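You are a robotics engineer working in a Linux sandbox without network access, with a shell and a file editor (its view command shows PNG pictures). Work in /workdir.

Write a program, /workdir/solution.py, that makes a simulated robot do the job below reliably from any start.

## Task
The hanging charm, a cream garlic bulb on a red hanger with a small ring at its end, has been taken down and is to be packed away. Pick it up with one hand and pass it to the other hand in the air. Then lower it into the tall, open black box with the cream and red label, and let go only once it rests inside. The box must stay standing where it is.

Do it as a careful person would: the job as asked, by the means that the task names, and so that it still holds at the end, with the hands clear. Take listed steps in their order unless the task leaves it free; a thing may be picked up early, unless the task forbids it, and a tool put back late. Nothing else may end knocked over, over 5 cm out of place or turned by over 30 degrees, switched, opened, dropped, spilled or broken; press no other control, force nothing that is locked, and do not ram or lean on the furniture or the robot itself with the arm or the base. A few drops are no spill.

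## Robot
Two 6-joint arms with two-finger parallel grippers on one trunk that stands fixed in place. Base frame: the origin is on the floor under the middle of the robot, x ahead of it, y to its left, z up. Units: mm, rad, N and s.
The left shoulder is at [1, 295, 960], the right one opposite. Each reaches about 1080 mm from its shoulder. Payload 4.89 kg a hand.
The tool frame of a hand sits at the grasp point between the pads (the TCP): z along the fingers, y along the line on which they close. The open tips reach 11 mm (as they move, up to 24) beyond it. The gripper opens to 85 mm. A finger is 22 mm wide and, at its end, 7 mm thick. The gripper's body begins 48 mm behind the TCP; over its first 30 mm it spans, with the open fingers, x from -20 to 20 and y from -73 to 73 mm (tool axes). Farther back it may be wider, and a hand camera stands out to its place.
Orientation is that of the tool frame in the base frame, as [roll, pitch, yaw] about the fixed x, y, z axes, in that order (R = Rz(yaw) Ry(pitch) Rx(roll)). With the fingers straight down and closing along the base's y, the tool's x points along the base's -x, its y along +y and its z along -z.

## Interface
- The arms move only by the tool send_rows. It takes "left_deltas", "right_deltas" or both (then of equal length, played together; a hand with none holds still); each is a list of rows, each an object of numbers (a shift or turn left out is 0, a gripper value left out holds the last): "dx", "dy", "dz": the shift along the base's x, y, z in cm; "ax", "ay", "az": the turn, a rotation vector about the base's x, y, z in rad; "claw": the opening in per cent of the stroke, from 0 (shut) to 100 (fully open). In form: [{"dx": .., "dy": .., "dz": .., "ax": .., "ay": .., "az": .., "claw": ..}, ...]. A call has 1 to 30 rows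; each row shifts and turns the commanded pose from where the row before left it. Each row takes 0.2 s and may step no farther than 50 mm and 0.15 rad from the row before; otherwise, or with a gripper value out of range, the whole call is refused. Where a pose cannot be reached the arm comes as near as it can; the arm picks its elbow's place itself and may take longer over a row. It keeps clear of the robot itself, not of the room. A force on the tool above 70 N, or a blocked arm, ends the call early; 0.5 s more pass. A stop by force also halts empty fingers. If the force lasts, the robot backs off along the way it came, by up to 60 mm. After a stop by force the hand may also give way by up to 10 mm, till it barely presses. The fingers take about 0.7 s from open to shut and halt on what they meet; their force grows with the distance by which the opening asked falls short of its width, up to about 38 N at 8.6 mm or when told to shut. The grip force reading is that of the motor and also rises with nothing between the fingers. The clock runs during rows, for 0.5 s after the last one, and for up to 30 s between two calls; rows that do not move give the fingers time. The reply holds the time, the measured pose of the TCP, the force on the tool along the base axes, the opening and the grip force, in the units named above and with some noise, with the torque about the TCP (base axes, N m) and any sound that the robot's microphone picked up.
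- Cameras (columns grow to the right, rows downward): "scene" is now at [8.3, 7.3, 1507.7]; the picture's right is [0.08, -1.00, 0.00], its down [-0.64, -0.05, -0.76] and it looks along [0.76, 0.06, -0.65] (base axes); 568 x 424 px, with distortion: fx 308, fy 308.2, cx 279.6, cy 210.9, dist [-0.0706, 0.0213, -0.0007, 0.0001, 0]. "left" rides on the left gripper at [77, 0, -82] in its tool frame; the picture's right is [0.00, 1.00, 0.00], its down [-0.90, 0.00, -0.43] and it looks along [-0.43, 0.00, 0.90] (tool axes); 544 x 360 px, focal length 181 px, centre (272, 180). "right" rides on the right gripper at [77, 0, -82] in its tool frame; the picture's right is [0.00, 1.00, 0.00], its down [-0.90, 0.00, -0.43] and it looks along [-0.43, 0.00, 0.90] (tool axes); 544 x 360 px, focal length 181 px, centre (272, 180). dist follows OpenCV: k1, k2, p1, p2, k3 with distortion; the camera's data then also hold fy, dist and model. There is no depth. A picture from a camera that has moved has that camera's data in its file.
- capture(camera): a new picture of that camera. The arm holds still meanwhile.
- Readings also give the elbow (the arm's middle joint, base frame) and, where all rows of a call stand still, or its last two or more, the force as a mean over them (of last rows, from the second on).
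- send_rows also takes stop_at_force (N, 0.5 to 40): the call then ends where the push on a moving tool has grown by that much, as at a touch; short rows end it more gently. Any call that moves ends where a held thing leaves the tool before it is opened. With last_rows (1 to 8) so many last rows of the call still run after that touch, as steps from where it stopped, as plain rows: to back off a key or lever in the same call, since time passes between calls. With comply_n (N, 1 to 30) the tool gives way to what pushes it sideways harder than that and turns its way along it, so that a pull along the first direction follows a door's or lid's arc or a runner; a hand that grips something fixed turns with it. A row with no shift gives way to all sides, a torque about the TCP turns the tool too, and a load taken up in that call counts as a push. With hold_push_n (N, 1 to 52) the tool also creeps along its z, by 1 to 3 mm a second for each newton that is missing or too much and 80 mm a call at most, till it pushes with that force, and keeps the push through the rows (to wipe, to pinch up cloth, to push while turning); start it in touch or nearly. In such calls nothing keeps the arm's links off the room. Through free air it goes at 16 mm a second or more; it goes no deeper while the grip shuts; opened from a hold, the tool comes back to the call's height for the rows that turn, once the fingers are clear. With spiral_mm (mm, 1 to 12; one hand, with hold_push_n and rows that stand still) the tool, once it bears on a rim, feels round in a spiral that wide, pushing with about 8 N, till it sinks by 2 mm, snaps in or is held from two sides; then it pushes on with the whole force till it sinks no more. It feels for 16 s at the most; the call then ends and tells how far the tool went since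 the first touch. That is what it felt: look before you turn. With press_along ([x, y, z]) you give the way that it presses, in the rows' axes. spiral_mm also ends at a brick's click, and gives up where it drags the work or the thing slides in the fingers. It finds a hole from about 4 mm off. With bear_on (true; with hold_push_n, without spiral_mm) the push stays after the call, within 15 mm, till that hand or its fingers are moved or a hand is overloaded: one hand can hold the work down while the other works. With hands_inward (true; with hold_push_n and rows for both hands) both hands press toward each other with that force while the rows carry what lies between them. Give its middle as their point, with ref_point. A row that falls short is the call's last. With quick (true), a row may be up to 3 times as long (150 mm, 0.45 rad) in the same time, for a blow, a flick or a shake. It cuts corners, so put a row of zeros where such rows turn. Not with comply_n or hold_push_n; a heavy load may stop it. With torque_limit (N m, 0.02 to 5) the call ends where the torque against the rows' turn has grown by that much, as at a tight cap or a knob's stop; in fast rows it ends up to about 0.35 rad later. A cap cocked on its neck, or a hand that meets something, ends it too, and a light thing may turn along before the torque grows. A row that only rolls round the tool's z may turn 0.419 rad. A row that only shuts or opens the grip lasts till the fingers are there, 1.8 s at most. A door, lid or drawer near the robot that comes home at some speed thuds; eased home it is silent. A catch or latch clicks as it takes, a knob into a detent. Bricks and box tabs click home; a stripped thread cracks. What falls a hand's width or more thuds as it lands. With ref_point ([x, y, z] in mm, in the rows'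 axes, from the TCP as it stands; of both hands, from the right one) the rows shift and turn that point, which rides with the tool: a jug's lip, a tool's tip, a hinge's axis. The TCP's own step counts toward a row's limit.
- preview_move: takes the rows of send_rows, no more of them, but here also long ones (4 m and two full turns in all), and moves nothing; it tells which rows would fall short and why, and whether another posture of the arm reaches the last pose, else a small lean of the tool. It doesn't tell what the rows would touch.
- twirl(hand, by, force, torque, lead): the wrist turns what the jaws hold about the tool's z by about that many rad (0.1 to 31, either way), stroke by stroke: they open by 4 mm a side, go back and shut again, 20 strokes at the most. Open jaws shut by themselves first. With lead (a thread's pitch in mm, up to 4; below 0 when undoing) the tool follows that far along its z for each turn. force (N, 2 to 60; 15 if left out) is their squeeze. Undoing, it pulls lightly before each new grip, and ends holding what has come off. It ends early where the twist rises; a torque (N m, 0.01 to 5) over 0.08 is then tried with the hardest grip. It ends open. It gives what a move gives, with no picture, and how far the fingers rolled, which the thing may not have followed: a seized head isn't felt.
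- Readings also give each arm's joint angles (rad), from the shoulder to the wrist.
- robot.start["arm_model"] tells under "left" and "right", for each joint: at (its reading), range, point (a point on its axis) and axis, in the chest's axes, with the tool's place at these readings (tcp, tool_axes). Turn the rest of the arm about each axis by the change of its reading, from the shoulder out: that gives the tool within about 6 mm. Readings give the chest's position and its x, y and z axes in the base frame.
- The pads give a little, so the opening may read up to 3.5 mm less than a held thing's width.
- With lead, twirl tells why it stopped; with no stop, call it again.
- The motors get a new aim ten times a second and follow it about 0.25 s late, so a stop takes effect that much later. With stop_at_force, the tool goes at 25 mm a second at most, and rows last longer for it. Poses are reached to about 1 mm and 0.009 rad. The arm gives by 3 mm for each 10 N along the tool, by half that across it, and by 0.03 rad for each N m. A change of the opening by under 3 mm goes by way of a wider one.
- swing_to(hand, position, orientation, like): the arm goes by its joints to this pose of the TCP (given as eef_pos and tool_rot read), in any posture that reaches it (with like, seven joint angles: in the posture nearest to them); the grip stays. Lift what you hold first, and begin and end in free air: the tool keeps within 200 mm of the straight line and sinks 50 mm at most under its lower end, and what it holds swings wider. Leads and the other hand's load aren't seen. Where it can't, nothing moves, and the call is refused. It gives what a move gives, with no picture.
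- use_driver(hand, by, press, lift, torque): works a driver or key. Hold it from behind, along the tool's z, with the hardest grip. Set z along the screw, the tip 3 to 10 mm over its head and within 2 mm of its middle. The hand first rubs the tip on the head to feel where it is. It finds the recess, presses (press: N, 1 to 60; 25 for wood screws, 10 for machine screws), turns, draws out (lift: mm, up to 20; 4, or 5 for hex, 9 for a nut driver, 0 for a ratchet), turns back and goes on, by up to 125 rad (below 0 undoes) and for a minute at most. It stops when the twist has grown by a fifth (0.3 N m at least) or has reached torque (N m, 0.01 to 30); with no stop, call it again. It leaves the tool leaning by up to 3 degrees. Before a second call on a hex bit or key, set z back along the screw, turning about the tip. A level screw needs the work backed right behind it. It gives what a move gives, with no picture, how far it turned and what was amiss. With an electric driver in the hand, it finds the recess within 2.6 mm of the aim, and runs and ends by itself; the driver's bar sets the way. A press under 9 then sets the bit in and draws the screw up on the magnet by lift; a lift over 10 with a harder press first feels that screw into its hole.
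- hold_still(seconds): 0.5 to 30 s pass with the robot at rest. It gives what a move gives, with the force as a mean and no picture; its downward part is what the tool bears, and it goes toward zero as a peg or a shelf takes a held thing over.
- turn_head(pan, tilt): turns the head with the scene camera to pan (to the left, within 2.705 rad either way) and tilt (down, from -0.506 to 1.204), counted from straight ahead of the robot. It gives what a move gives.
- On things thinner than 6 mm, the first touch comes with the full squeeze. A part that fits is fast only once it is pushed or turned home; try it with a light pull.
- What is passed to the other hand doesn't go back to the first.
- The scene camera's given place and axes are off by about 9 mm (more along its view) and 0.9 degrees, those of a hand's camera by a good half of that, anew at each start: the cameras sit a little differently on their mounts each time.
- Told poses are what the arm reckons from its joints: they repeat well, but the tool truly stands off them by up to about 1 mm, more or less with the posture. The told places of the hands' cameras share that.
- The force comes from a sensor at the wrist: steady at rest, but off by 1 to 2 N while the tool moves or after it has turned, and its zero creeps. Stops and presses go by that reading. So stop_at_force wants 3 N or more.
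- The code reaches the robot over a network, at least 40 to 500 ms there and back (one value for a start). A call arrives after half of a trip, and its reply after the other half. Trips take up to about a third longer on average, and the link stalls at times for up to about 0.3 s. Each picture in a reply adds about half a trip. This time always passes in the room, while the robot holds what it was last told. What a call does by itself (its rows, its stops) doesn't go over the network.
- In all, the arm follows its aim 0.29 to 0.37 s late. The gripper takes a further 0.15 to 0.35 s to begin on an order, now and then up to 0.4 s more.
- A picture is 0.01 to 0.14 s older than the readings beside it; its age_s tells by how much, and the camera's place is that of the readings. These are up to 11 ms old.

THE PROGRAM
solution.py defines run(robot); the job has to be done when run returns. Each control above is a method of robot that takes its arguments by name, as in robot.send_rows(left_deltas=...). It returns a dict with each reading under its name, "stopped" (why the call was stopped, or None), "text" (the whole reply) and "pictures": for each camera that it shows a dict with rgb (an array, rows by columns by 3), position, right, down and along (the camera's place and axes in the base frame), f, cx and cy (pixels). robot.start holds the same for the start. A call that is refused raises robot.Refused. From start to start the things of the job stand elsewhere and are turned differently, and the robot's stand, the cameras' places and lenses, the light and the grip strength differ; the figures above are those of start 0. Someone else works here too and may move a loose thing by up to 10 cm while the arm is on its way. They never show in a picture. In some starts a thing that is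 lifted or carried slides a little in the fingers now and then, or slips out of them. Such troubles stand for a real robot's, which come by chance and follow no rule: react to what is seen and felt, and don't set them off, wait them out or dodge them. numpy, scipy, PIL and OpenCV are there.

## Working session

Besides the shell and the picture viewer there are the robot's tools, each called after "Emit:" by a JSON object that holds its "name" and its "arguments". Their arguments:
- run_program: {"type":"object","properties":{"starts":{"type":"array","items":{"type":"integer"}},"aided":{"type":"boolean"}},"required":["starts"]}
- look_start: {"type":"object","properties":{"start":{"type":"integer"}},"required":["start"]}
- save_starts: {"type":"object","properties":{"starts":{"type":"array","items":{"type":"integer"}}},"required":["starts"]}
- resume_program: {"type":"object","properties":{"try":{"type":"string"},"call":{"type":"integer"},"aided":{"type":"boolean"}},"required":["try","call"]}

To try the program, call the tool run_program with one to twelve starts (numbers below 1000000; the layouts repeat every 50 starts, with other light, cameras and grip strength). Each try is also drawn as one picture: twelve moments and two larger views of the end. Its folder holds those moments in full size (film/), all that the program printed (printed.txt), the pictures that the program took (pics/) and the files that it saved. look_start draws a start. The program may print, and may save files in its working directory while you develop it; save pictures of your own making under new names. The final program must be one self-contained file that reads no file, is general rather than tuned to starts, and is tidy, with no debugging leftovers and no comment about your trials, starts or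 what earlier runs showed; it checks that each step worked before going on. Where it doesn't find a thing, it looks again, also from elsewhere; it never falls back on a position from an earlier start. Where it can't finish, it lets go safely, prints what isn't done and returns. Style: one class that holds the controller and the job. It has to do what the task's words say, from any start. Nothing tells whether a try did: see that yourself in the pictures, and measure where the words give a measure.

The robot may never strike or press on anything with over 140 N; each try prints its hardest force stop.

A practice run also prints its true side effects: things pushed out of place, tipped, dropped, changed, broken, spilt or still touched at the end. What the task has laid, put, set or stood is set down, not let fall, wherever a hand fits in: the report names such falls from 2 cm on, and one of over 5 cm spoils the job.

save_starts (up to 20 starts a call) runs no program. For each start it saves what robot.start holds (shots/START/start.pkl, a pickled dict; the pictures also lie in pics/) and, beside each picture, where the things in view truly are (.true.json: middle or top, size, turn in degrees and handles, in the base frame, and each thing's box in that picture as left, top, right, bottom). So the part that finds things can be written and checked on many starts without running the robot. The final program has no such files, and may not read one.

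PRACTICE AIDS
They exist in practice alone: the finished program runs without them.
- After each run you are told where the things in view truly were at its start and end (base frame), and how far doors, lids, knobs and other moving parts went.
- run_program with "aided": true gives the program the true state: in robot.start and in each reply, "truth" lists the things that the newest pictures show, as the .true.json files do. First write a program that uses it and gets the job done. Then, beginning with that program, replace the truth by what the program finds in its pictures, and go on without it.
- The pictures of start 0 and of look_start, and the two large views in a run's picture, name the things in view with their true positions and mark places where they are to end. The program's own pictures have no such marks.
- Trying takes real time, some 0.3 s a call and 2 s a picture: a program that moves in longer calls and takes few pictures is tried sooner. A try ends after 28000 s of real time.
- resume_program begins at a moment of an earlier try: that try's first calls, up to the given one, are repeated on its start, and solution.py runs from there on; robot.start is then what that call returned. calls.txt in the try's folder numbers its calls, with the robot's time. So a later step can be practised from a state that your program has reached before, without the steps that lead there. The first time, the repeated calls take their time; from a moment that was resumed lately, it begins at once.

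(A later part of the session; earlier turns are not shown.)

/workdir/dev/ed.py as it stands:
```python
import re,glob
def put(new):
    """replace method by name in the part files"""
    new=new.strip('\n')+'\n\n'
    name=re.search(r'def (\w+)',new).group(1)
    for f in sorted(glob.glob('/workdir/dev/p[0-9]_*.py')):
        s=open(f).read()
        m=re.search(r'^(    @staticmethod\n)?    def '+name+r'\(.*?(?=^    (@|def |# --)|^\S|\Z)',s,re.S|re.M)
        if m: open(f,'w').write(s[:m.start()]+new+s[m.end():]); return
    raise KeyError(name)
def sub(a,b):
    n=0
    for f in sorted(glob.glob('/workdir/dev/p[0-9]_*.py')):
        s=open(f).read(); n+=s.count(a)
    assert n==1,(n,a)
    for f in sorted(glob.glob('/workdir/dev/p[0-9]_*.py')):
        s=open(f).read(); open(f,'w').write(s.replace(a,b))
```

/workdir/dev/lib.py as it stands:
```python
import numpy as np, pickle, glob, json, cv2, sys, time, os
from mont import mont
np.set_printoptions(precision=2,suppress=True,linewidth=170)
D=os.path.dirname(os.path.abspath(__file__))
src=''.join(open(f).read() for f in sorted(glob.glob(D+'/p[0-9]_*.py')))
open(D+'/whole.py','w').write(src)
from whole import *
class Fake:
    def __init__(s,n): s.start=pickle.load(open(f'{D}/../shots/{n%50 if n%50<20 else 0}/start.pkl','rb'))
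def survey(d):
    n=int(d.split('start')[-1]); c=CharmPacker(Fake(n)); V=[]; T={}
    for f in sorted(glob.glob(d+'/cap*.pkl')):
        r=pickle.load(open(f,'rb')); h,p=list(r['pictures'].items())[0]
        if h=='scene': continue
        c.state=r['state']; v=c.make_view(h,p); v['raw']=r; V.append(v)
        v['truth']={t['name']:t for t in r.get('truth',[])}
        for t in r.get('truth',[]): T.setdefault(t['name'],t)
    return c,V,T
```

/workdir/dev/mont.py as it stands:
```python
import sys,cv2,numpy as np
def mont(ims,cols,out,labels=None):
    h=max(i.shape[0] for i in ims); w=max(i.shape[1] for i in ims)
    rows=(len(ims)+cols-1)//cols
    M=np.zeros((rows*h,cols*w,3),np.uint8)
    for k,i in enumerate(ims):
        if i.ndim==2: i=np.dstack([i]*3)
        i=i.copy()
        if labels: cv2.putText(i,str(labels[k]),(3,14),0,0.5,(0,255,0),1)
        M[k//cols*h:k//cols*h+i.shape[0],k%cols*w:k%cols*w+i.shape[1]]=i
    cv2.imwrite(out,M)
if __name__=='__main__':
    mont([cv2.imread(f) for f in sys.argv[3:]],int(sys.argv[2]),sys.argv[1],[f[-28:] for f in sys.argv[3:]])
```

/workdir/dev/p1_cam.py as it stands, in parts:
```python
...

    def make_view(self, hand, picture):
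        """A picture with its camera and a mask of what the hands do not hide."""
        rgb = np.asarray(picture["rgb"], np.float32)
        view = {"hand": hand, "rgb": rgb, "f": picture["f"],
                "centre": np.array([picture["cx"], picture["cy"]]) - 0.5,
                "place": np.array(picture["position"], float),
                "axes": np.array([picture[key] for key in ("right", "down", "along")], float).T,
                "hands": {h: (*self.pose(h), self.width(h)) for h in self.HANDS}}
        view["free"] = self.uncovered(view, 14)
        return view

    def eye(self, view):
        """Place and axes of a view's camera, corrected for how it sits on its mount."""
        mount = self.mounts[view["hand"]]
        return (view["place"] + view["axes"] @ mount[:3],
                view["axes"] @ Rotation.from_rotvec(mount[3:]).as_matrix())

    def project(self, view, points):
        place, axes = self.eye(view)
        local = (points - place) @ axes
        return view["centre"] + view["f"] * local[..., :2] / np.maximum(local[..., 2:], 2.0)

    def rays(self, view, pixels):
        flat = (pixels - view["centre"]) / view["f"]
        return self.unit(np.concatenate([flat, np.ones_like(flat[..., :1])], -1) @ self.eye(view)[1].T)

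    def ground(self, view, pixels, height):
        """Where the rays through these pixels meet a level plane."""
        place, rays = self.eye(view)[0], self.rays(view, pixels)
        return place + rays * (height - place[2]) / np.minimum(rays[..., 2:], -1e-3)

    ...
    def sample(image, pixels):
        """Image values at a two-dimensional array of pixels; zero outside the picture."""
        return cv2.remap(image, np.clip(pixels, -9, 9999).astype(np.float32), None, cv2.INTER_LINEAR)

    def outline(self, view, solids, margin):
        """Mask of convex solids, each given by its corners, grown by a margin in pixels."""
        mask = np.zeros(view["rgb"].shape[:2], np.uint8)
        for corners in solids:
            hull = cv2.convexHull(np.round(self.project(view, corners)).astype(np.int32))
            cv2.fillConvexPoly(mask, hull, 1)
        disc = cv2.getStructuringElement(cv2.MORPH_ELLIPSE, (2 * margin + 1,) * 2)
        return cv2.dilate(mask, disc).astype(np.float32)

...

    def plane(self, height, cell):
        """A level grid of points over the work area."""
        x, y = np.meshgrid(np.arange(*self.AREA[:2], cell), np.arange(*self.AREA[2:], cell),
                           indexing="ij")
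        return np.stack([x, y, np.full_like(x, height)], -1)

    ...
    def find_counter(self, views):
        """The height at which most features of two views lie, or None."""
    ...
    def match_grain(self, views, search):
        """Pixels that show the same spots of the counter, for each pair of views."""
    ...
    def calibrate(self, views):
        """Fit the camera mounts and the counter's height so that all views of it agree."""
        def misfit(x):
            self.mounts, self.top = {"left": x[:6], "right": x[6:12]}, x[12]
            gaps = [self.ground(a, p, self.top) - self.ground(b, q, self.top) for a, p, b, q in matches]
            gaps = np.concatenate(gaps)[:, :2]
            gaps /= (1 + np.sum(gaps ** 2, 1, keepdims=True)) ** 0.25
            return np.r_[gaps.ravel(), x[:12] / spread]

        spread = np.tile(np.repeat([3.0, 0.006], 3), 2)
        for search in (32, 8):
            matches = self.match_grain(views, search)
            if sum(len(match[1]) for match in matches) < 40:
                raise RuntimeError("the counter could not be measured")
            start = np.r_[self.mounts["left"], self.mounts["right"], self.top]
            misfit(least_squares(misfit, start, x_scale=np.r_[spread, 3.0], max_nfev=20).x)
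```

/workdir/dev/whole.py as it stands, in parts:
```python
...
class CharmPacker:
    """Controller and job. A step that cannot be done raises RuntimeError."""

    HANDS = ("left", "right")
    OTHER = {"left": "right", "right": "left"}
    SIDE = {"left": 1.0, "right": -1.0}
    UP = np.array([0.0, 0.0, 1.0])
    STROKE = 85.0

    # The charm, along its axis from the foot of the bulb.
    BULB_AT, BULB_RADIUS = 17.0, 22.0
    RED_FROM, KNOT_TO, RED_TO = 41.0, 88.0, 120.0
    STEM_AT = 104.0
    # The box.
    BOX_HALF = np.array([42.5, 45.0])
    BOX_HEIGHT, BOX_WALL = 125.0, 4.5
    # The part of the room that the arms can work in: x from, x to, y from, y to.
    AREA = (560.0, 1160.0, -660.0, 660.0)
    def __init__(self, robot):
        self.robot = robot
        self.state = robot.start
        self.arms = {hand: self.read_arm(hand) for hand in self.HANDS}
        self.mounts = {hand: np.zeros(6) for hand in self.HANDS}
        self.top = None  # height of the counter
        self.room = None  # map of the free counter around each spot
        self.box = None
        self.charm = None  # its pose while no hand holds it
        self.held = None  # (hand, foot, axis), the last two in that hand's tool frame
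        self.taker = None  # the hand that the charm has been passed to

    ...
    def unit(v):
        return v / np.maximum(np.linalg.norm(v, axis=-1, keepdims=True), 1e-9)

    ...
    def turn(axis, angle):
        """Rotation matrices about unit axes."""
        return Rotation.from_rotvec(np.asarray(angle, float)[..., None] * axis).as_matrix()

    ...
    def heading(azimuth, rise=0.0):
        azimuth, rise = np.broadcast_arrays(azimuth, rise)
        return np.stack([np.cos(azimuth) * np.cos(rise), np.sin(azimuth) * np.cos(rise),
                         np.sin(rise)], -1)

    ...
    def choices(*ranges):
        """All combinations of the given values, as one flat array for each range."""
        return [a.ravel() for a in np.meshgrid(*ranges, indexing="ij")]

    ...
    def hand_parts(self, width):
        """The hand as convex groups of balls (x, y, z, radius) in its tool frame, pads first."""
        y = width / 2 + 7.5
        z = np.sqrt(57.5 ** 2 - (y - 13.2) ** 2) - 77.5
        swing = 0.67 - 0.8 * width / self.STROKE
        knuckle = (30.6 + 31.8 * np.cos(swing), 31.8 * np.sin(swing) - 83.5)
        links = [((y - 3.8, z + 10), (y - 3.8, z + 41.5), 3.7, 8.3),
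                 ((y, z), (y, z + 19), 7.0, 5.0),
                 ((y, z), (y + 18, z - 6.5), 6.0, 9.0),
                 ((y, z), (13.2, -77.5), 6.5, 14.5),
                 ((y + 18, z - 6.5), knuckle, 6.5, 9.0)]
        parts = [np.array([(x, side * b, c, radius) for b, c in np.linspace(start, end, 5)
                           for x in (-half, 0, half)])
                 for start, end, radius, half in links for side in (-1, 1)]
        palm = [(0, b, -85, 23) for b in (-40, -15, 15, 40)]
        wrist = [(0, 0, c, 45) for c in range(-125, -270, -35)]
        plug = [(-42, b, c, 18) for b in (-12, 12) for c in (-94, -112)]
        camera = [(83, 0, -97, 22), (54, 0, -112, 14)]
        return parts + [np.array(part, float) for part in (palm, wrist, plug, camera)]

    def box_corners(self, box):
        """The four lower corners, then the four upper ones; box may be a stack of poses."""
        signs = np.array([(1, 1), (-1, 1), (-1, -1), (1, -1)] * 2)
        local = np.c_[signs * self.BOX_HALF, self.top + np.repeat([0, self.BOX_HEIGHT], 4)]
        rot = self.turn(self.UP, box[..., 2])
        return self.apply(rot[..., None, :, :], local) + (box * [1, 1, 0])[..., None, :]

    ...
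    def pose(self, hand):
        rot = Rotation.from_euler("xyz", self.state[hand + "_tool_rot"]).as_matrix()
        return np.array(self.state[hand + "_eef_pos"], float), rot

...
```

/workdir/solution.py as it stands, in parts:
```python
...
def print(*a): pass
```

View /workdir/view/m1.png

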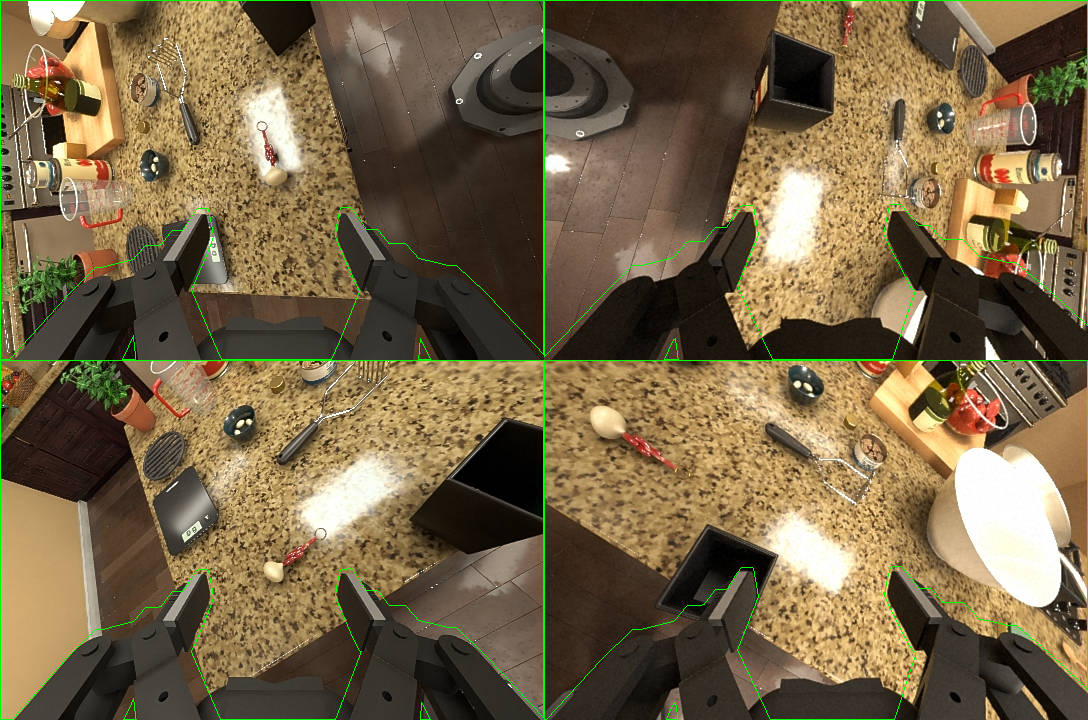

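```bash
cd /workdir/dev; python3 - <<'E'
from ed import *
sub("palm = [(0, b, -85, 23) for b in (-40, -15, 15, 40)]","palm = [(0, b, -72 - abs(b) / 4, 23) for b in (-40, -15, 15, 40)]")
sub("spread = np.tile(np.repeat([3.0, 0.006], 3), 2)","spread = np.tile([4.0, 4.0, 8.0, 0.007, 0.007, 0.007], 2)")
sub('''x_scale=np.r_[spread, 3.0], max_nfev=20).x)
''','''x_scale=np.r_[spread, 3.0], max_nfev=20).x)
        first = np.concatenate([self.ground(a, p, self.top) for a, p, _, _ in matches])
        second = np.concatenate([self.ground(b, q, self.top) for _, _, b, q in matches])
        self.bare = first[np.linalg.norm(first - second, axis=1) < 1.5]
        for view in views:
            self.develop(view)
''')
sub("        self.room = None  # map of the free counter around each spot\n","        self.bare = None  # points at which the bare counter was seen\n")
sub("        self.top = None ","        self.random = np.random.default_rng(0)\n        self.top = None ")
put('''
    def make_view(self, hand, picture):
        """A picture with its camera and the poses of both hands."""
        view = {"hand": hand, "rgb": np.asarray(picture["rgb"], np.float32), "f": picture["f"],
                "centre": np.array([picture["cx"], picture["cy"]]) - 0.5,
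                "place": np.array(picture["position"], float),
                "axes": np.array([picture[key] for key in ("right", "down", "along")], float).T,
                "hands": {h: (*self.pose(h), self.width(h)) for h in self.HANDS}}
        if self.bare is None:
            self.mask_hands(view, 14)
        else:
            self.develop(view)
        return view

    def develop(self, view):
        """Add maps of lightness and redness, both measured against the counter's colour."""
        self.mask_hands(view, 3)
        pixels = self.project(view, self.bare[None])
        colours = self.sample(view["rgb"], pixels)[self.sample(view["free"], pixels) > 0.99]
        counter = (colours if len(colours) > 30 else view["rgb"][view["free"] > 0])
        view["tone"] = view["rgb"] / np.maximum(np.median(counter, 0), 10)
        red, green, blue = cv2.split(view["tone"])
        view["light"] = np.clip(np.maximum(1.25 * red - 0.25 * blue, 0.5 * red), 0, 0.8)
        view["red"] = np.clip(((red - green) / (red + 0.15) - 0.08) / 0.32, 0, 1)
''')
put('''
    def depth_map(self, view, solids):
        """How far each pixel can see, past convex solids that are given by their corners."""
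        place, axes = self.eye(view)
        depth = np.full(view["rgb"].shape[:2], 5000, np.float32)
        ranges = [np.linalg.norm(corners.mean(0) - place) for corners in solids]
        for k in np.argsort(ranges)[::-1]:
            corners = solids[k][(solids[k] - place) @ axes[:, 2] > 8]
            if len(corners) > 2:
                hull = cv2.convexHull(np.round(self.project(view, corners)).astype(np.int32))
                cv2.fillConvexPoly(depth, hull, float(ranges[k]))
        return depth
''') if False else None
s=open('p1_cam.py').read()
a=s.index("    def outline("); b=s.index("    def plane(")
s=s[:a]+'''    def depth_map(self, view, solids):
        """How far each pixel can see, past convex solids that are given by their corners."""
        place, axes = self.eye(view)
        depth = np.full(view["rgb"].shape[:2], self.FAR, np.float32)
        ranges = [np.linalg.norm(corners.mean(0) - place) for corners in solids]
        for k in np.argsort(ranges)[::-1]:
            corners = solids[k][(solids[k] - place) @ axes[:, 2] > 8]
            if len(corners) > 2:
                hull = cv2.convexHull(np.round(self.project(view, corners)).astype(np.int32))
                cv2.fillConvexPoly(depth, hull, float(ranges[k]))
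        return depth

    def mask_hands(self, view, margin):
        """Note in a view how far off the hands are, and which pixels show neither."""
        cube, solids = 0.8 * np.array(list(product((-1, 1), repeat=3))), []
        for hand, (pos, rot, width) in view["hands"].items():
            parts = self.hand_parts(width)
            for part in parts[:-3] if hand == view["hand"] else parts:
                corners = part[:, None, :3] + part[:, None, 3:] * cube
                solids.append(corners.reshape(-1, 3) @ rot.T + pos)
        view["depth"] = self.depth_map(view, solids)
        view["free"] = cv2.erode(np.float32(view["depth"] == self.FAR), None, iterations=margin)

'''+s[b:]
open('p1_cam.py','w').write(s)
sub("    STROKE = 85.0\n","    STROKE = 85.0\n    FAR = 5000.0\n")
E
cat > p2_find.py <<'E'
    # ------------------------------------------------------------------ finding things

    def climb(self, score, seeds, step, rounds=12):
        """The best-scoring parameters near some seeds, by sampling round the best so far."""
        crowd = np.atleast_2d(seeds)
        for k in range(rounds):
            best = crowd[np.argsort(-score(crowd))[:16]]
            noise = self.random.normal(size=(160, crowd.shape[1])) * step * 0.75 ** k
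            one, two, three = best[self.random.integers(len(best), size=(3, 160))]
            crowd = np.r_[best, one + 0.5 * (two - three) + noise]
        scores = score(crowd)
        return crowd[scores.argmax()], scores.max()

    @staticmethod
    def peaks(response, grid, count, radius):
        """The grid points of the highest separate peaks of a map."""
        tops = response >= cv2.dilate(response, None, iterations=radius)
        return grid[tops][np.argsort(-response[tops])[:count]]

    def box_edges(self, view, boxes, gap):
        """Contrast across the outline of each box pose, and the share of that outline in view."""
        ring, nxt = np.arange(4), np.roll(np.arange(4), -1)
        corners = self.box_corners(boxes)
        walls = (corners[:, ring] + corners[:, nxt]) / 2
        facing = np.sum((self.eye(view)[0] - walls) * (walls - walls.mean(1, keepdims=True)), -1) > 0
        rim = ~facing if self.eye(view)[0][2] > self.top + self.BOX_HEIGHT else facing
        outline = np.concatenate([facing, rim, facing != np.roll(facing, 1, 1)], 1)
        ends = corners[:, np.r_[ring, ring + 4, ring]], corners[:, np.r_[nxt, nxt + 4, ring + 4]]
        pixels = self.project(view, np.linspace(*ends, 10, axis=2)[:, :, 1:-1])
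        normal = self.unit(np.gradient(pixels, axis=2))[..., ::-1] * [1, -1]
        outward = pixels - self.project(view, corners.mean(1))[:, None, None]
        normal *= np.sign(np.sum(normal * outward, -1, keepdims=True))
        pixels, normal = pixels.reshape(len(boxes), -1, 2), normal.reshape(len(boxes), -1, 2)
        outer, inner = pixels + gap * normal, pixels - gap * normal
        seen = np.minimum(self.sample(view["free"], outer), self.sample(view["free"], inner)) > 0.99
        weight = seen * np.repeat(outline / (8 * outline.sum(1, keepdims=True)), 8, 1)
        light = cv2.GaussianBlur(view["light"], None, 0.55 * gap)
        outer, inner = self.sample(light, outer), self.sample(light, inner)
        return np.sum(weight * (outer - inner), 1), weight.sum(1)

    def fit_box(self, views, near, reach):
        """The box pose near a spot that fits the views best, with its score; None if none fits."""
        def contrast(gap):
            return lambda boxes: sum(self.box_edges(view, boxes, gap)[0] for view in views)

        shifts = np.arange(-reach, reach + 1, 8.0)
        seeds = np.stack(self.choices(near[0] + shifts, near[1] + shifts, np.arange(0, 1.5, 0.2)), -1)
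        box = self.climb(contrast(4.0), seeds, [4, 4, 0.1], 4)[0]
        fits = [self.climb(contrast(1.5), box + [0, 0, yaw], [1.5, 1.5, 0.03], 7)
                for yaw in (0, np.pi / 2)]
        box, score = max(fits, key=lambda fit: fit[1])
        total, seen = np.sum([self.box_edges(view, box[None], 3.0) for view in views], 0)[:, 0]
        self.dbg = total / max(seen, 1e-3), seen  #D
        return (box, score) if seen > 0.5 and total > 0.25 * seen else None

    def find_box(self, views):
        """The pose of the tall dark thing with the box's outline, or None."""
        layers = []
        for height in (15, 50, 85, 115):
            grid, light, seen = self.plane(self.top + height, 5.0), 0.3, 0.5
            for view in views:
                pixels = self.project(view, grid)
                light = light + self.sample(view["light"] * view["free"], pixels)
                seen = seen + self.sample(view["free"], pixels)
            layers.append(light / seen)
        light = np.max(layers, 0)
        response = cv2.blur(light, (33, 33)) - 1.5 * cv2.blur(light, (15, 15))
        fits = [self.fit_box(views, spot, 16) for spot in self.peaks(response, grid, 3, 10)]
        return max(filter(None, fits), key=lambda fit: fit[1], default=(None,))[0]

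    def hanger_probes(self):
        """Points (along, across) just inside and just outside the red hanger's outline."""
        along = np.linspace(self.RED_FROM + 3, self.RED_TO - 2, 18)
        radius = np.interp(along, [self.RED_FROM, 56, 80, self.KNOT_TO + 1], [4, 8, 8, 3])
        inside = [(s, k * (r - 1.5)) for s, r in zip(along, radius) for k in (-1, 0, 1)]
        outside = [(s, k * (r + 2.5)) for s, r in zip(along, radius) for k in (-1, 1)]
        ends = self.RED_FROM - 6, self.RED_FROM - 3, self.RED_TO + 2, self.RED_TO + 5
        return np.array(inside), np.array(outside + list(product(ends, (-1.5, 0, 1.5))))

    def charm_evidence(self, view, depth, foot, axis):
        """For charm poses: how well the hanger fits, how well the bulb does, the share in view."""
        place = self.eye(view)[0]

        def probe(image, points):
            pixels = self.project(view, points)
            seen = self.sample(depth, pixels) > np.linalg.norm(points - place, axis=-1)
            return self.sample(image, pixels), seen

        foot, axis = foot[:, None], axis[:, None]
        middle = foot + self.BULB_AT * axis
        sight = self.unit(middle - place)
        across = self.unit(np.cross(axis, sight))
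        (inner, seen), (outer, clear) = (probe(view["red"], foot + p[:, :1] * axis + p[:, 1:] * across)
                                         for p in self.hanger_probes())
        hanger = np.mean((inner - 0.2) * seen, 1) - 0.8 * np.mean(outer * clear, 1)

        angle = np.linspace(0.9, 2 * np.pi - 0.9, 26)[:, None]
        normal = np.cos(angle) * np.cross(sight, across) + np.sin(angle) * across
        polar = np.sum(normal * axis, -1, keepdims=True) * axis
        edge = self.BULB_RADIUS ** 2 * (normal - polar) + self.BULB_AT ** 2 * polar
        edge = middle + edge / np.sqrt(np.sum(edge * normal, -1, keepdims=True))
        gap = 0.7 + np.linalg.norm(middle - place, axis=-1, keepdims=True) / view["f"]
        (outer, clear), (inner, _), (core, _) = (probe(view["tone"], edge + k * gap * normal)
                                                 for k in (1, -1, -3))
        step = np.abs(outer - inner).mean(-1) - np.abs(inner - core).mean(-1)
        bulb = np.mean(np.tanh(4 * step) * clear * (core[..., 1] > 0.4), 1)
        return hanger, bulb, seen.mean(1)

    def fit_charm(self, views, feet, axes, penalty):
        """The charm pose that fits the views best, starting from some guesses, with its score."""
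        def decode(x):
            axis = self.unit(x[..., 3:] - x[..., :3])
            return (x[..., :3] + x[..., 3:]) / 2 - 60 * axis, axis

        def evidence(x):
            return np.sum([self.charm_evidence(v, d, *decode(x)) for v, d in zip(views, depths)], 0)

        def score(x):
            hanger, bulb, _ = evidence(x)
            stretch = np.linalg.norm(x[:, 3:] - x[:, :3], axis=1) - 80
            return hanger + 0.7 * bulb - penalty(*decode(x)) - (stretch / 100) ** 2

        solids = [] if self.box is None else [self.box_corners(self.box)]
        depths = [np.minimum(view["depth"], self.depth_map(view, solids)) for view in views]
        best, total = self.climb(score, np.c_[feet + 20 * axes, feet + 100 * axes], 3.0, 14)
        hanger, bulb, seen = evidence(best[None])[:, 0]
        self.dbg = hanger / max(seen, 1e-3), bulb / max(seen, 1e-3), seen, total  #D
        return (decode(best), total) if seen > 0.35 and hanger > 0.15 * seen else None

    def fit_lying(self, views, near):
        """The charm on the counter with its knot near a spot, with its score, or None."""
        def penalty(foot, axis):
            bulb = foot[:, 2] + self.BULB_AT * axis[:, 2] - self.top
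            return ((bulb - self.BULB_RADIUS + 0.5) / 8) ** 2 + ((axis[:, 2] + 0.13) / 0.3) ** 2

        x, y, azimuth = self.choices(*[np.arange(-12, 13, 6.0)] * 2, np.arange(0, 2 * np.pi, 0.17))
        axes = self.heading(azimuth, -0.13)
        knots = np.c_[near[0] + x, near[1] + y, np.full_like(x, self.top + 15)]
        return self.fit_charm(views, knots - 66 * axes, axes, penalty)

    def find_charm(self, views):
        """The pose of the charm anywhere on the counter, or None."""
        grid, red, seen = self.plane(self.top + 15, 3.0), 0.0, 0.5
        for view in views:
            free, pixels = view["free"], self.project(view, grid)
            if self.box is not None:
                free = free * (self.depth_map(view, [self.box_corners(self.box)]) == self.FAR)
            steep = self.unit(self.eye(view)[0] - grid)[..., 2] > 0.35
            red = red + steep * self.sample(view["red"] * free, pixels)
            seen = seen + steep * self.sample(free, pixels)
        response = cv2.GaussianBlur(red / seen, None, 3) - 2 * cv2.GaussianBlur(red / seen, None, 12)
        fits = [self.fit_lying(views, spot) for spot in self.peaks(response, grid, 3, 15)]
        return max(filter(None, fits), key=lambda fit: fit[1], default=(None,))[0]

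E
cat > t3.py <<'E'
from lib import *
for d in sorted(glob.glob('../runs/005_*')):
    c,V,T=survey(d); c.top=c.find_counter(V[:2]); c.calibrate(V)
    log=[]
    for nm in('fit_box','fit_lying'):
        def w(*a,f=getattr(c,nm)):
            r=f(*a); log.append(np.array(c.dbg)); return r
        setattr(c,nm,w)
    t=time.time(); b=c.box=c.find_box(V); t1=time.time()-t; tb=T['recipe box']
    print(d[-7:],'box',b[:2]-tb['centre'][:2],round((np.degrees(b[2])-tb['yaw']+45)%180-45,1),*log,round(t1,1)); log.clear()
    t=time.time(); f,a=c.find_charm(V); t1=time.time()-t
    print('      charm',f+71*a-T['garlic charm']['centre'],np.degrees([np.arctan2(a[1],a[0]),np.arccos(a[2])]),*log,round(t1,1))
E
python3 t3.py
```

```text
_start0 box [-1.61 -1.89] -2.4 [0.35 5.6 ] [0.06 3.08] [0.12 0.81] 1.2
      charm [-0.72 -0.38  0.05] [-85.87  96.62] [0.26 0.93 5.44 4.92] [-0.08  0.55  1.    0.3 ] [-0.08  0.26  1.31  0.14] 1.3
_start1 box [-1.47 -2.22] -0.2 [0.37 4.37] [0.06 3.23] [0.11 0.85] 1.1
      charm [-0.77  0.41  0.81] [-86.22  95.54] [0.29 0.81 6.   5.11] [-0.07  0.59  1.2   0.4 ] [-0.13  0.23  3.    0.1 ] 1.3
start11 box [-4.47  1.  ] -5.3 [0.32 3.92] [0.07 2.85] [0.11 0.85] 1.3
      charm [ 0.02  0.87 -1.57] [-85.73  96.36] [0.35 0.84 6.   5.6 ] [-0.06  0.52  1.02  0.31] [-0.08  0.51  1.07  0.3 ] 1.4
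start12 box [-1.32  1.05] 2.2 [0.35 4.33] [0.08 3.  ] [0.12 0.81] 1.2
      charm [-0.95  0.45 -1.26] [-85.67  96.48] [0.34 0.87 6.   5.69] [-0.07  0.56  1.44  0.41] [-0.04  0.54  1.    0.34] 1.3
start13 box [-0.33  2.86] -4.7 [0.37 5.62] [0.07 2.83] [0.11 0.75] 1.1
      charm [-0.96  0.61 -1.5 ] [-86.24  95.8 ] [0.29 0.79 6.   5.01] [-0.15  0.27  3.8   0.16] [-0.14  0.31  5.    0.41] 1.4
start14 box [ 0.87 -2.1 ] 0.3 [0.36 4.  ] [0.06 3.12] [0.04 3.79] 1.1
      charm [0.76 0.71 0.65] [-85.44  96.33] [0.29 0.71 6.   4.66] [-0.16  0.37  4.7   0.45] [-0.12  0.22  4.    0.14] 1.2
start17 box [-1.81  1.3 ] -6.3 [0.32 5.4 ] [0.06 3.17] [0.05 3.87] 1.1
      charm [ 0.15 -0.9  -1.71] [-86.49  96.41] [0.34 0.8  5.37 4.81] [-0.16  0.29  4.    0.19] [-0.17  0.38  4.67  0.45] 1.2
start19 box [-1.9   1.07] -2.2 [0.33 4.57] [0.05 3.12] [0.06 3.12] 1.1
      charm [-0.85  1.12  1.  ] [-86.76  94.98] [0.34 0.66 6.   4.76] [-0.06  0.89  1.    0.5 ] [-0.1   0.39  2.54  0.41] 1.2
_start3 box [-0.83  1.38] -0.6 [0.38 5.58] [0.08 2.83] [0.12 0.81] 1.1
      charm [-0.15  2.1   0.36] [-86.73  95.33] [0.4  0.92 5.44 5.62] [-0.08  0.49  1.48  0.37] [-0.02  0.56  1.    0.37] 1.2
_start5 box [-4.7   4.28] 3.6 [0.32 5.71] [0.06 3.71] [0.13 0.69] 1.1
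      charm [-0.17 -0.02 -2.47] [-85.97  96.67] [0.38 0.8  6.   5.55] [-0.12  0.38  1.91  0.27] [-0.13  0.72  1.    0.37] 1.2
_start7 box [-5.85  8.44] -7.7 [0.32 2.77] [0.06 3.15] [0.13 0.69] 1.1
      charm [-0.16  0.92 -1.19] [-86.38  96.28] [0.25 0.74 6.   4.53] [-0.13  0.38  1.28  0.16] [-0.11  0.54  1.    0.26] 1.3
_start9 box [-0.81 -0.5 ] 0.5 [0.34 4.78] [0.07 2.94] [0.1 0.9] 1.1
      charm [-1.19  1.22  0.96] [-85.96  96.  ] [0.37 0.68 6.   5.05] [-0.08  0.57  1.5   0.46] [-0.06  0.67  1.    0.37] 1.2
```

```bash
cd /workdir/dev; cat >> lib.py <<'E'
def crop(c,v,X,half,s=3,img=None):
    m=np.round(c.project(v,np.asarray(X,float))); im=v['rgb'][:,:,::-1] if img is None else img
    M=np.array([[s,0,(half-m[0])*s],[0,s,(half-m[1])*s]],float)
    o=np.clip(cv2.warpAffine(im,M,(int(2*half*s),)*2,flags=cv2.INTER_CUBIC),0,255).astype(np.uint8)
    return o,lambda P:np.round((c.project(v,np.asarray(P,float))-m+half)*s).astype(int)
def drawbox(c,im,pr,b,col):
    k=pr(c.box_corners(np.asarray(b,float)))
    for i in range(4):
        for p,q in((i,(i+1)%4),(i+4,(i+1)%4+4),(i,i+4)): cv2.line(im,tuple(map(int,k[p])),tuple(map(int,k[q])),col)
E
cat > t4.py <<'E'
from lib import *
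ims=[]
for d,ks in (('../runs/005_start5',(1,3,5)),('../runs/005_start9',(1,3,4))):
    c,V,T=survey(d); c.top=c.find_counter(V[:2]); c.calibrate(V); tb=T['recipe box']
    for k in ks:
        v=V[k]; im,pr=crop(c,v,tb['centre'],80,3,255*(v['rgb'][:,:,::-1]/255)**.6); drawbox(c,im,pr,[*tb['centre'][:2],np.radians(tb['yaw'])],(0,255,0)); ims.append(im)
mont(ims,3,'../view/m1.png')
E
python3 t4.py
```

```text
(no output)
```

View /workdir/view/m1.png

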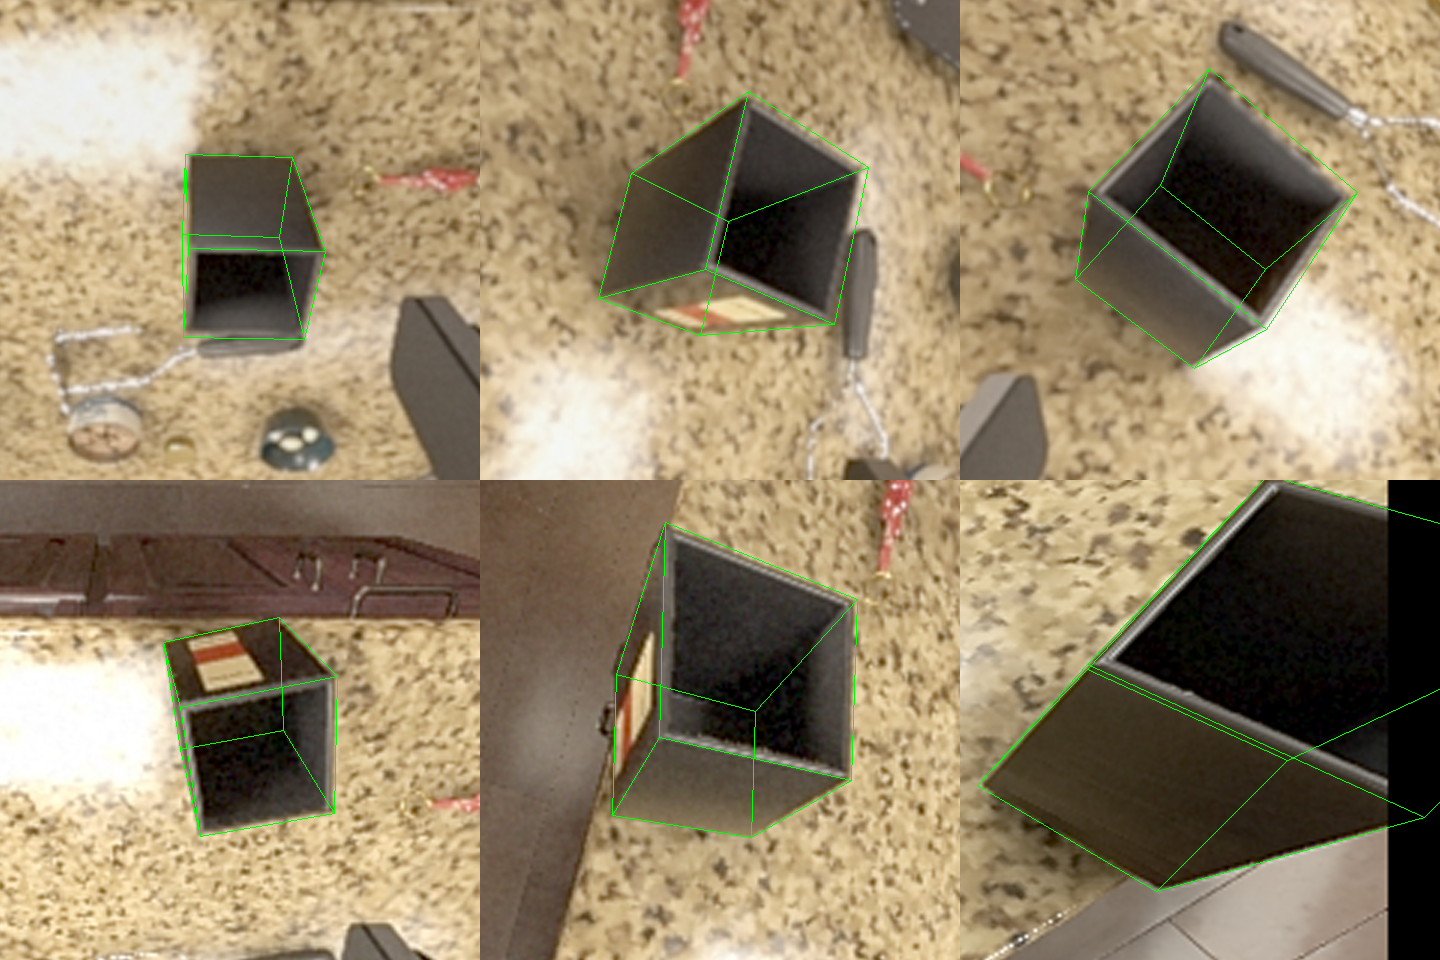

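```bash
cd /workdir/dev; python3 - <<'E'
from ed import *
sub("outer, inner = pixels + gap * normal, pixels - gap * normal","outer, inner = pixels + (gap - self.BL) * normal, pixels - (gap + self.BL) * normal")
E
cat > t5.py <<'E'
from lib import *
for d in sorted(glob.glob('../runs/005_*')):
    c,V,T=survey(d); c.top=c.find_counter(V[:2]); c.calibrate(V); tb=T['recipe box']; t=np.array([*tb['centre'][:2],np.radians(tb['yaw'])])
    s=d[-7:]
    for c.BL in (0,0.5,1,1.5):
        b,sc=c.fit_box(V,t+[7,-5,0],16); st=sum(c.box_edges(v,t[None],1.5)[0] for v in V)[0]
        s+=f" | {b[:2]-t[:2]} {(np.degrees(b[2])-tb['yaw']+45)%180-45:.1f} {sc:.2f} {st:.2f}"
    print(s)
E
python3 t5.py
```

```text
_start0 | [-1.47 -2.06] -2.5 1.33 1.23 | [-1.04 -1.17] -0.9 1.53 1.46 | [-0.85 -0.96] -0.6 1.66 1.61 | [-0.57 -0.55] -0.0 1.68 1.64
_start1 | [-1.63 -2.12] -0.1 1.15 1.05 | [-1.72 -1.27] 0.2 1.32 1.20 | [-1.66 -0.67] 0.6 1.44 1.30 | [-1.57 -0.59] 0.4 1.45 1.32
start11 | [-4.33  0.96] -5.3 0.93 0.85 | [-2.31  1.6 ] -1.6 1.04 0.98 | [-1.49  1.77] 0.1 1.13 1.05 | [-1.34  1.68] -0.1 1.13 1.05
start12 | [-1.3   0.87] 2.4 1.14 1.09 | [-1.51  1.  ] 0.7 1.29 1.22 | [-1.35  1.09] -0.4 1.33 1.26 | [-1.68  1.03] -0.5 1.27 1.19
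start13 | [-0.36  2.87] -4.7 1.48 1.35 | [-0.49  2.18] -3.0 1.74 1.61 | [-0.78  2.33] -1.9 1.90 1.78 | [-0.79  2.01] -1.1 1.93 1.82
start14 | [ 0.89 -2.23] 0.3 1.04 1.00 | [-0.07 -1.27] -0.8 1.21 1.17 | [ 0.04 -0.98] -0.5 1.30 1.27 | [ 0.04 -0.79] -0.3 1.28 1.27
start17 | [-1.87  1.37] -6.3 1.18 1.09 | [-1.21 -0.26] -0.2 1.35 1.32 | [-0.93  0.08] -0.1 1.51 1.47 | [-0.75  0.38] 0.4 1.55 1.51
start19 | [-1.75  0.9 ] -2.1 0.98 0.82 | [-2.17  0.12] -0.0 1.13 0.96 | [-1.97  0.16] 0.1 1.19 1.05 | [-0.85  0.63] -1.5 1.18 1.08
_start3 | [-0.87  1.54] -0.4 1.60 1.50 | [-0.91  1.65] -0.2 1.84 1.65 | [-0.99  1.7 ] -0.4 1.91 1.67 | [-1.03  1.88] -0.3 1.81 1.58
_start5 | [-4.51  4.26] 3.8 1.22 1.06 | [-4.15  3.73] 2.9 1.38 1.24 | [-2.11  1.67] -0.5 1.51 1.34 | [-2.35  2.1 ] 0.0 1.58 1.37
_start7 | [-5.74  8.65] -7.9 0.61 0.38 | [-4.38  7.03] -6.2 0.70 0.41 | [-4.01  6.34] -3.7 0.77 0.41 | [-4.26  6.59] -2.8 0.79 0.42
_start9 | [-0.65 -0.54] 0.3 1.27 1.18 | [-0.24 -0.32] 1.3 1.36 1.33 | [0.01 0.22] 1.7 1.37 1.36 | [0.45 1.11] 0.9 1.32 1.28
```

```bash
cd /workdir/dev; cat > t6.py <<'E'
from lib import *
for d in sorted(glob.glob('../runs/005_*')):
    c,V,T=survey(d); c.top=c.find_counter(V[:2]); c.calibrate(V); tb=T['recipe box']; t=np.array([*tb['centre'][:2],np.radians(tb['yaw'])]); c.BL=1.2
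    M=c.match_grain(V,8); f0=V[0]['f']; c0=V[0]['centre'].copy(); F0=[v['f'] for v in V]
    def mis(x):
        c.mounts={'left':x[:6],'right':x[6:12]}; c.top=x[12]
        for v,f in zip(V,F0):
            k=13 if v['hand']=='left' else 17
            v['f']=f*(1+x[k]); v['centre']=c0+x[k+1:k+3]; v['k']=x[k+3]
        def G(v,p):
            r=(p-v['centre']); return c.ground(v,v['centre']+r*(1+v['k']*(r**2).sum(1,keepdims=True)/v['f']**2),c.top)
        g=np.concatenate([G(a,p)-G(b,q) for a,p,b,q in M])[:,:2]; mis.g=np.median(np.linalg.norm(g,axis=1))
        g/=(1+(g**2).sum(1,keepdims=True))**.25
        return np.r_[g.ravel(),x[:12]/np.tile([4,4,8,.007,.007,.007],2)]
    x0=np.r_[c.mounts['left'],c.mounts['right'],c.top,np.zeros(8)]; mis(x0); g0=mis.g
    x=least_squares(mis,x0,x_scale='jac').x; mis(x)
    b,sc=c.fit_box(V,t+[7,-5,0],16)
    print(d[-7:],F0[:2],round(g0,2),round(mis.g,2),round(c.top,1),x[13:]*np.tile([100,1,1,100],2),x[[2,8]],b[:2]-t[:2], [k for k in V[0]['raw']['pictures']['left']][7:])
E
python3 t6.py
```

```text
_start0 [180.7, 180.7] 0.45 0.39 940.4 [ 0.57  0.34 -0.39  0.01  0.21  0.22  0.32  0.1 ] [6.5  1.25] [-0.71 -1.09] ['age_s', 'rgb']
_start1 [180.7, 180.7] 0.42 0.34 941.0 [-0.16  0.39  0.24  0.08 -0.19  0.34 -0.4   0.03] [-4.97 -8.5 ] [-1.36 -0.33] ['age_s', 'rgb']
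start11 [180.7, 180.7] 0.42 0.32 939.5 [ 0.08  0.47  0.62 -0.08 -0.11  0.39 -0.31  0.1 ] [ 7.92 -5.67] [-1.16  2.05] ['age_s', 'rgb']
start12 [180.7, 180.7] 0.26 0.23 939.1 [-0.3   0.19 -0.11 -0.04  0.17  0.09 -0.01  0.05] [-8.57 -2.43] [-1.46  1.21] ['age_s', 'rgb']
start13 [180.7, 180.7] 0.24 0.22 939.3 [-0.18  0.1  -0.02 -0.05 -0.24  0.16  0.3   0.13] [-9.93 -6.93] [-0.66  2.12] ['age_s', 'rgb']
start14 [180.7, 180.7] 0.43 0.35 941.7 [ 0.26 -0.33 -0.75  0.1  -0.25 -0.1   0.61  0.17] [-9.42 -2.24] [-0.38 -1.15] ['age_s', 'rgb']
start17 [180.7, 180.7] 0.57 0.38 939.2 [ 0.26  0.46  1.07  0.01  0.32  0.52 -0.95 -0.12] [8.27 0.88] [-0.91  0.65] ['age_s', 'rgb']
start19 [180.7, 180.7] 0.3 0.25 940.5 [-0.19  0.33  0.38  0.12  0.11  0.22 -0.35 -0.04] [4.82 0.69] [-0.77  1.13] ['age_s', 'rgb']
_start3 [180.7, 180.7] 0.69 0.52 940.6 [-0.3   0.16  1.33  0.13  0.09  0.4  -1.06 -0.15] [-1.15 -5.41] [-0.92  2.28] ['age_s', 'rgb']
_start5 [180.7, 180.7] 0.44 0.37 939.3 [ 0.05  0.24  0.5  -0.02  0.31  0.21 -0.7  -0.18] [-4.1  11.62] [-2.08  2.02] ['age_s', 'rgb']
_start7 [180.7, 180.7] 0.48 0.38 939.9 [-0.1   0.14  0.86  0.13  0.46 -0.01 -0.56 -0.26] [0.03 4.23] [-3.85  5.68] ['age_s', 'rgb']
_start9 [180.7, 180.7] 0.44 0.33 940.4 [-0.24  0.61  0.47  0.02 -0.3   0.26 -0.46  0.19] [-2.59  1.34] [0.15 0.18] ['age_s', 'rgb']
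```

```bash
cd /workdir/dev; cat > t4.py <<'E'
from lib import *
ims=[]
for d,ks in (('../runs/005_start7',(0,1,3,5)),):
    c,V,T=survey(d); c.top=c.find_counter(V[:2]); c.calibrate(V); tb=T['recipe box']; c.BL=1.2
    b=c.find_box(V)
    for k in ks:
        v=V[k]; print(v['truth'].get('recipe box')); im,pr=crop(c,v,tb['centre'],70,3,255*(v['rgb'][:,:,::-1]/255)**.6); drawbox(c,im,pr,[*tb['centre'][:2],np.radians(tb['yaw'])],(0,255,0)); drawbox(c,im,pr,b,(255,0,255)); ims.append(im)
    for v in V:
        p,R,w=v['hands'][v['hand']]; print((v['place']-p)@R, (R.T@v['axes']).ravel()*100)
mont(ims,4,'../view/m1.png')
E
python3 t4.py
```

```text
{'name': 'recipe box', 'centre': [805.0, -362.0, 1002.0], 'size': [85.0, 90.0, 125.0], 'yaw': -113.0, 'tilt': 0, 'foot_top_z': [940.0, 1065.0]}
{'name': 'recipe box', 'centre': [805.0, -362.0, 1002.0], 'size': [85.0, 90.0, 125.0], 'yaw': -113.0, 'tilt': 0, 'foot_top_z': [940.0, 1065.0]}
{'name': 'recipe box', 'centre': [805.0, -362.0, 1002.0], 'size': [85.0, 90.0, 125.0], 'yaw': -113.0, 'tilt': 0, 'foot_top_z': [940.0, 1065.0]}
{'name': 'recipe box', 'centre': [805.0, -362.0, 1002.0], 'size': [85.0, 90.0, 125.0], 'yaw': -113.0, 'tilt': 0, 'foot_top_z': [940.0, 1065.0]}
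[ 76.98   0.42 -82.89] [  0.19 -90.35 -42.87 100.     0.2    0.01   0.08 -42.87  90.35]
[ 77.22   1.05 -80.91] [  0.15 -90.3  -42.98 100.     0.17  -0.01   0.08 -42.98  90.3 ]
[ 77.41  -0.17 -82.62] [  0.13 -90.28 -43.03 100.     0.08   0.13  -0.08 -43.02  90.27]
[ 77.92  -0.56 -80.54] [  0.15 -90.24 -43.09 100.     0.23  -0.12   0.2  -43.09  90.24]
[ 77.29  -0.01 -82.66] [  0.07 -90.27 -43.01 100.     0.05   0.06  -0.04 -43.01  90.28]
[ 76.92  -1.78 -81.21] [  0.31 -90.24 -43.09  99.99   0.28   0.13   0.   -43.09  90.24]
```

View /workdir/view/m1.png

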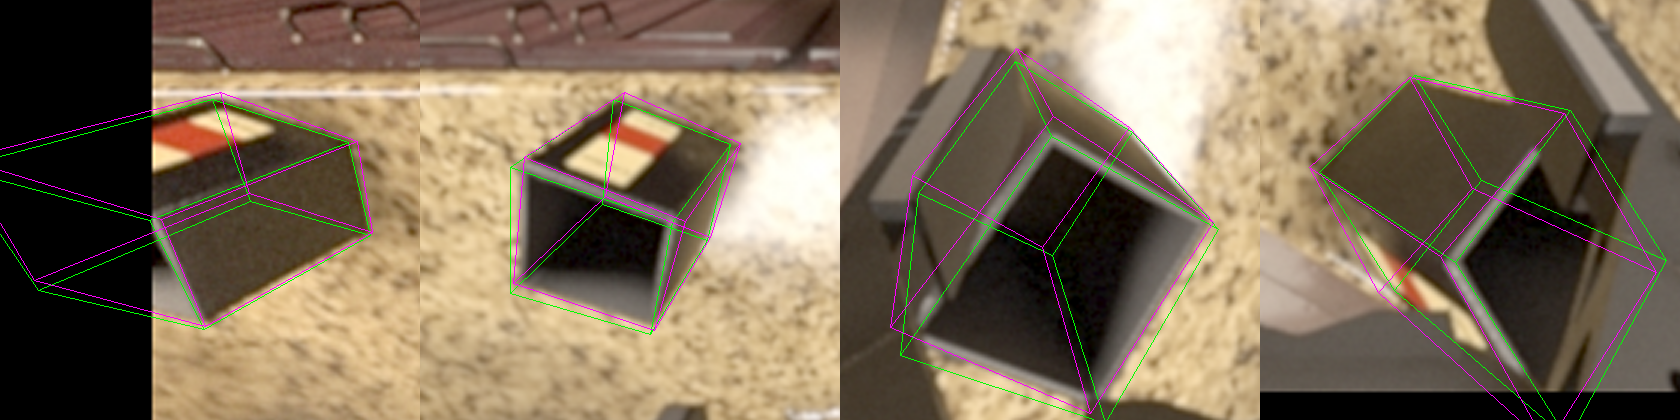

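```bash
cd /workdir/dev; cat > t7.py <<'E'
from lib import *
R=[]
for d in sorted(glob.glob('../runs/005_*')):
    c,V,T=survey(d); c.top=c.find_counter(V[:2]); c.calibrate(V); tb=T['recipe box']; t=np.array([*tb['centre'][:2],np.radians(tb['yaw'])]); c.BL=0.7
    def corners(x):
        loc=np.stack([np.stack([x[:,i],x[:,j],c.top+k*x[:,4]],-1) for k in(0,1) for i,j in((0,2),(1,2),(1,3),(0,3))],1)
        return loc@c.turn(c.UP,t[2]).T+[t[0],t[1],0]
    c.box_corners=corners
    x,s=c.climb(lambda X:sum(c.box_edges(v,X,1.5)[0] for v in V),np.array([42,-42,43,-43,125.]),1.5,16)
    print(d[-7:],tb['yaw'],x,round(s,2)); R.append(x)
print(np.median(R,0))
E
python3 t7.py
```

```text
_start0 17.0 [ 41.05 -41.8   44.74 -45.8  122.83] 1.78
_start1 -30.0 [ 41.78 -42.8   42.38 -46.14 123.01] 1.48
start11 -76.0 [ 41.04 -43.16  43.77 -44.63 123.06] 1.16
start12 -180.0 [ 43.19 -40.75  44.34 -45.68 123.66] 1.35
start13 79.0 [ 42.15 -40.4   45.51 -44.79 122.52] 2.07
start14 -59.0 [ 43.28 -40.47  43.86 -44.81 123.76] 1.32
start17 -19.0 [ 42.47 -42.25  44.23 -44.45 120.52] 1.67
start19 45.0 [ 40.74 -43.03  46.35 -43.89 123.39] 1.21
_start3 -151.0 [ 42.34 -42.49  43.   -46.65 123.61] 1.94
_start5 -2.0 [ 40.54 -43.61  44.86 -42.79 121.86] 1.72
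_start7 -113.0 [ 37.79 -43.54  40.04 -50.19 122.33] 0.8
_start9 -78.0 [ 42.55 -42.8   44.68 -45.43 124.25] 1.38
[ 41.96 -42.65  44.28 -45.12 123.04]
```

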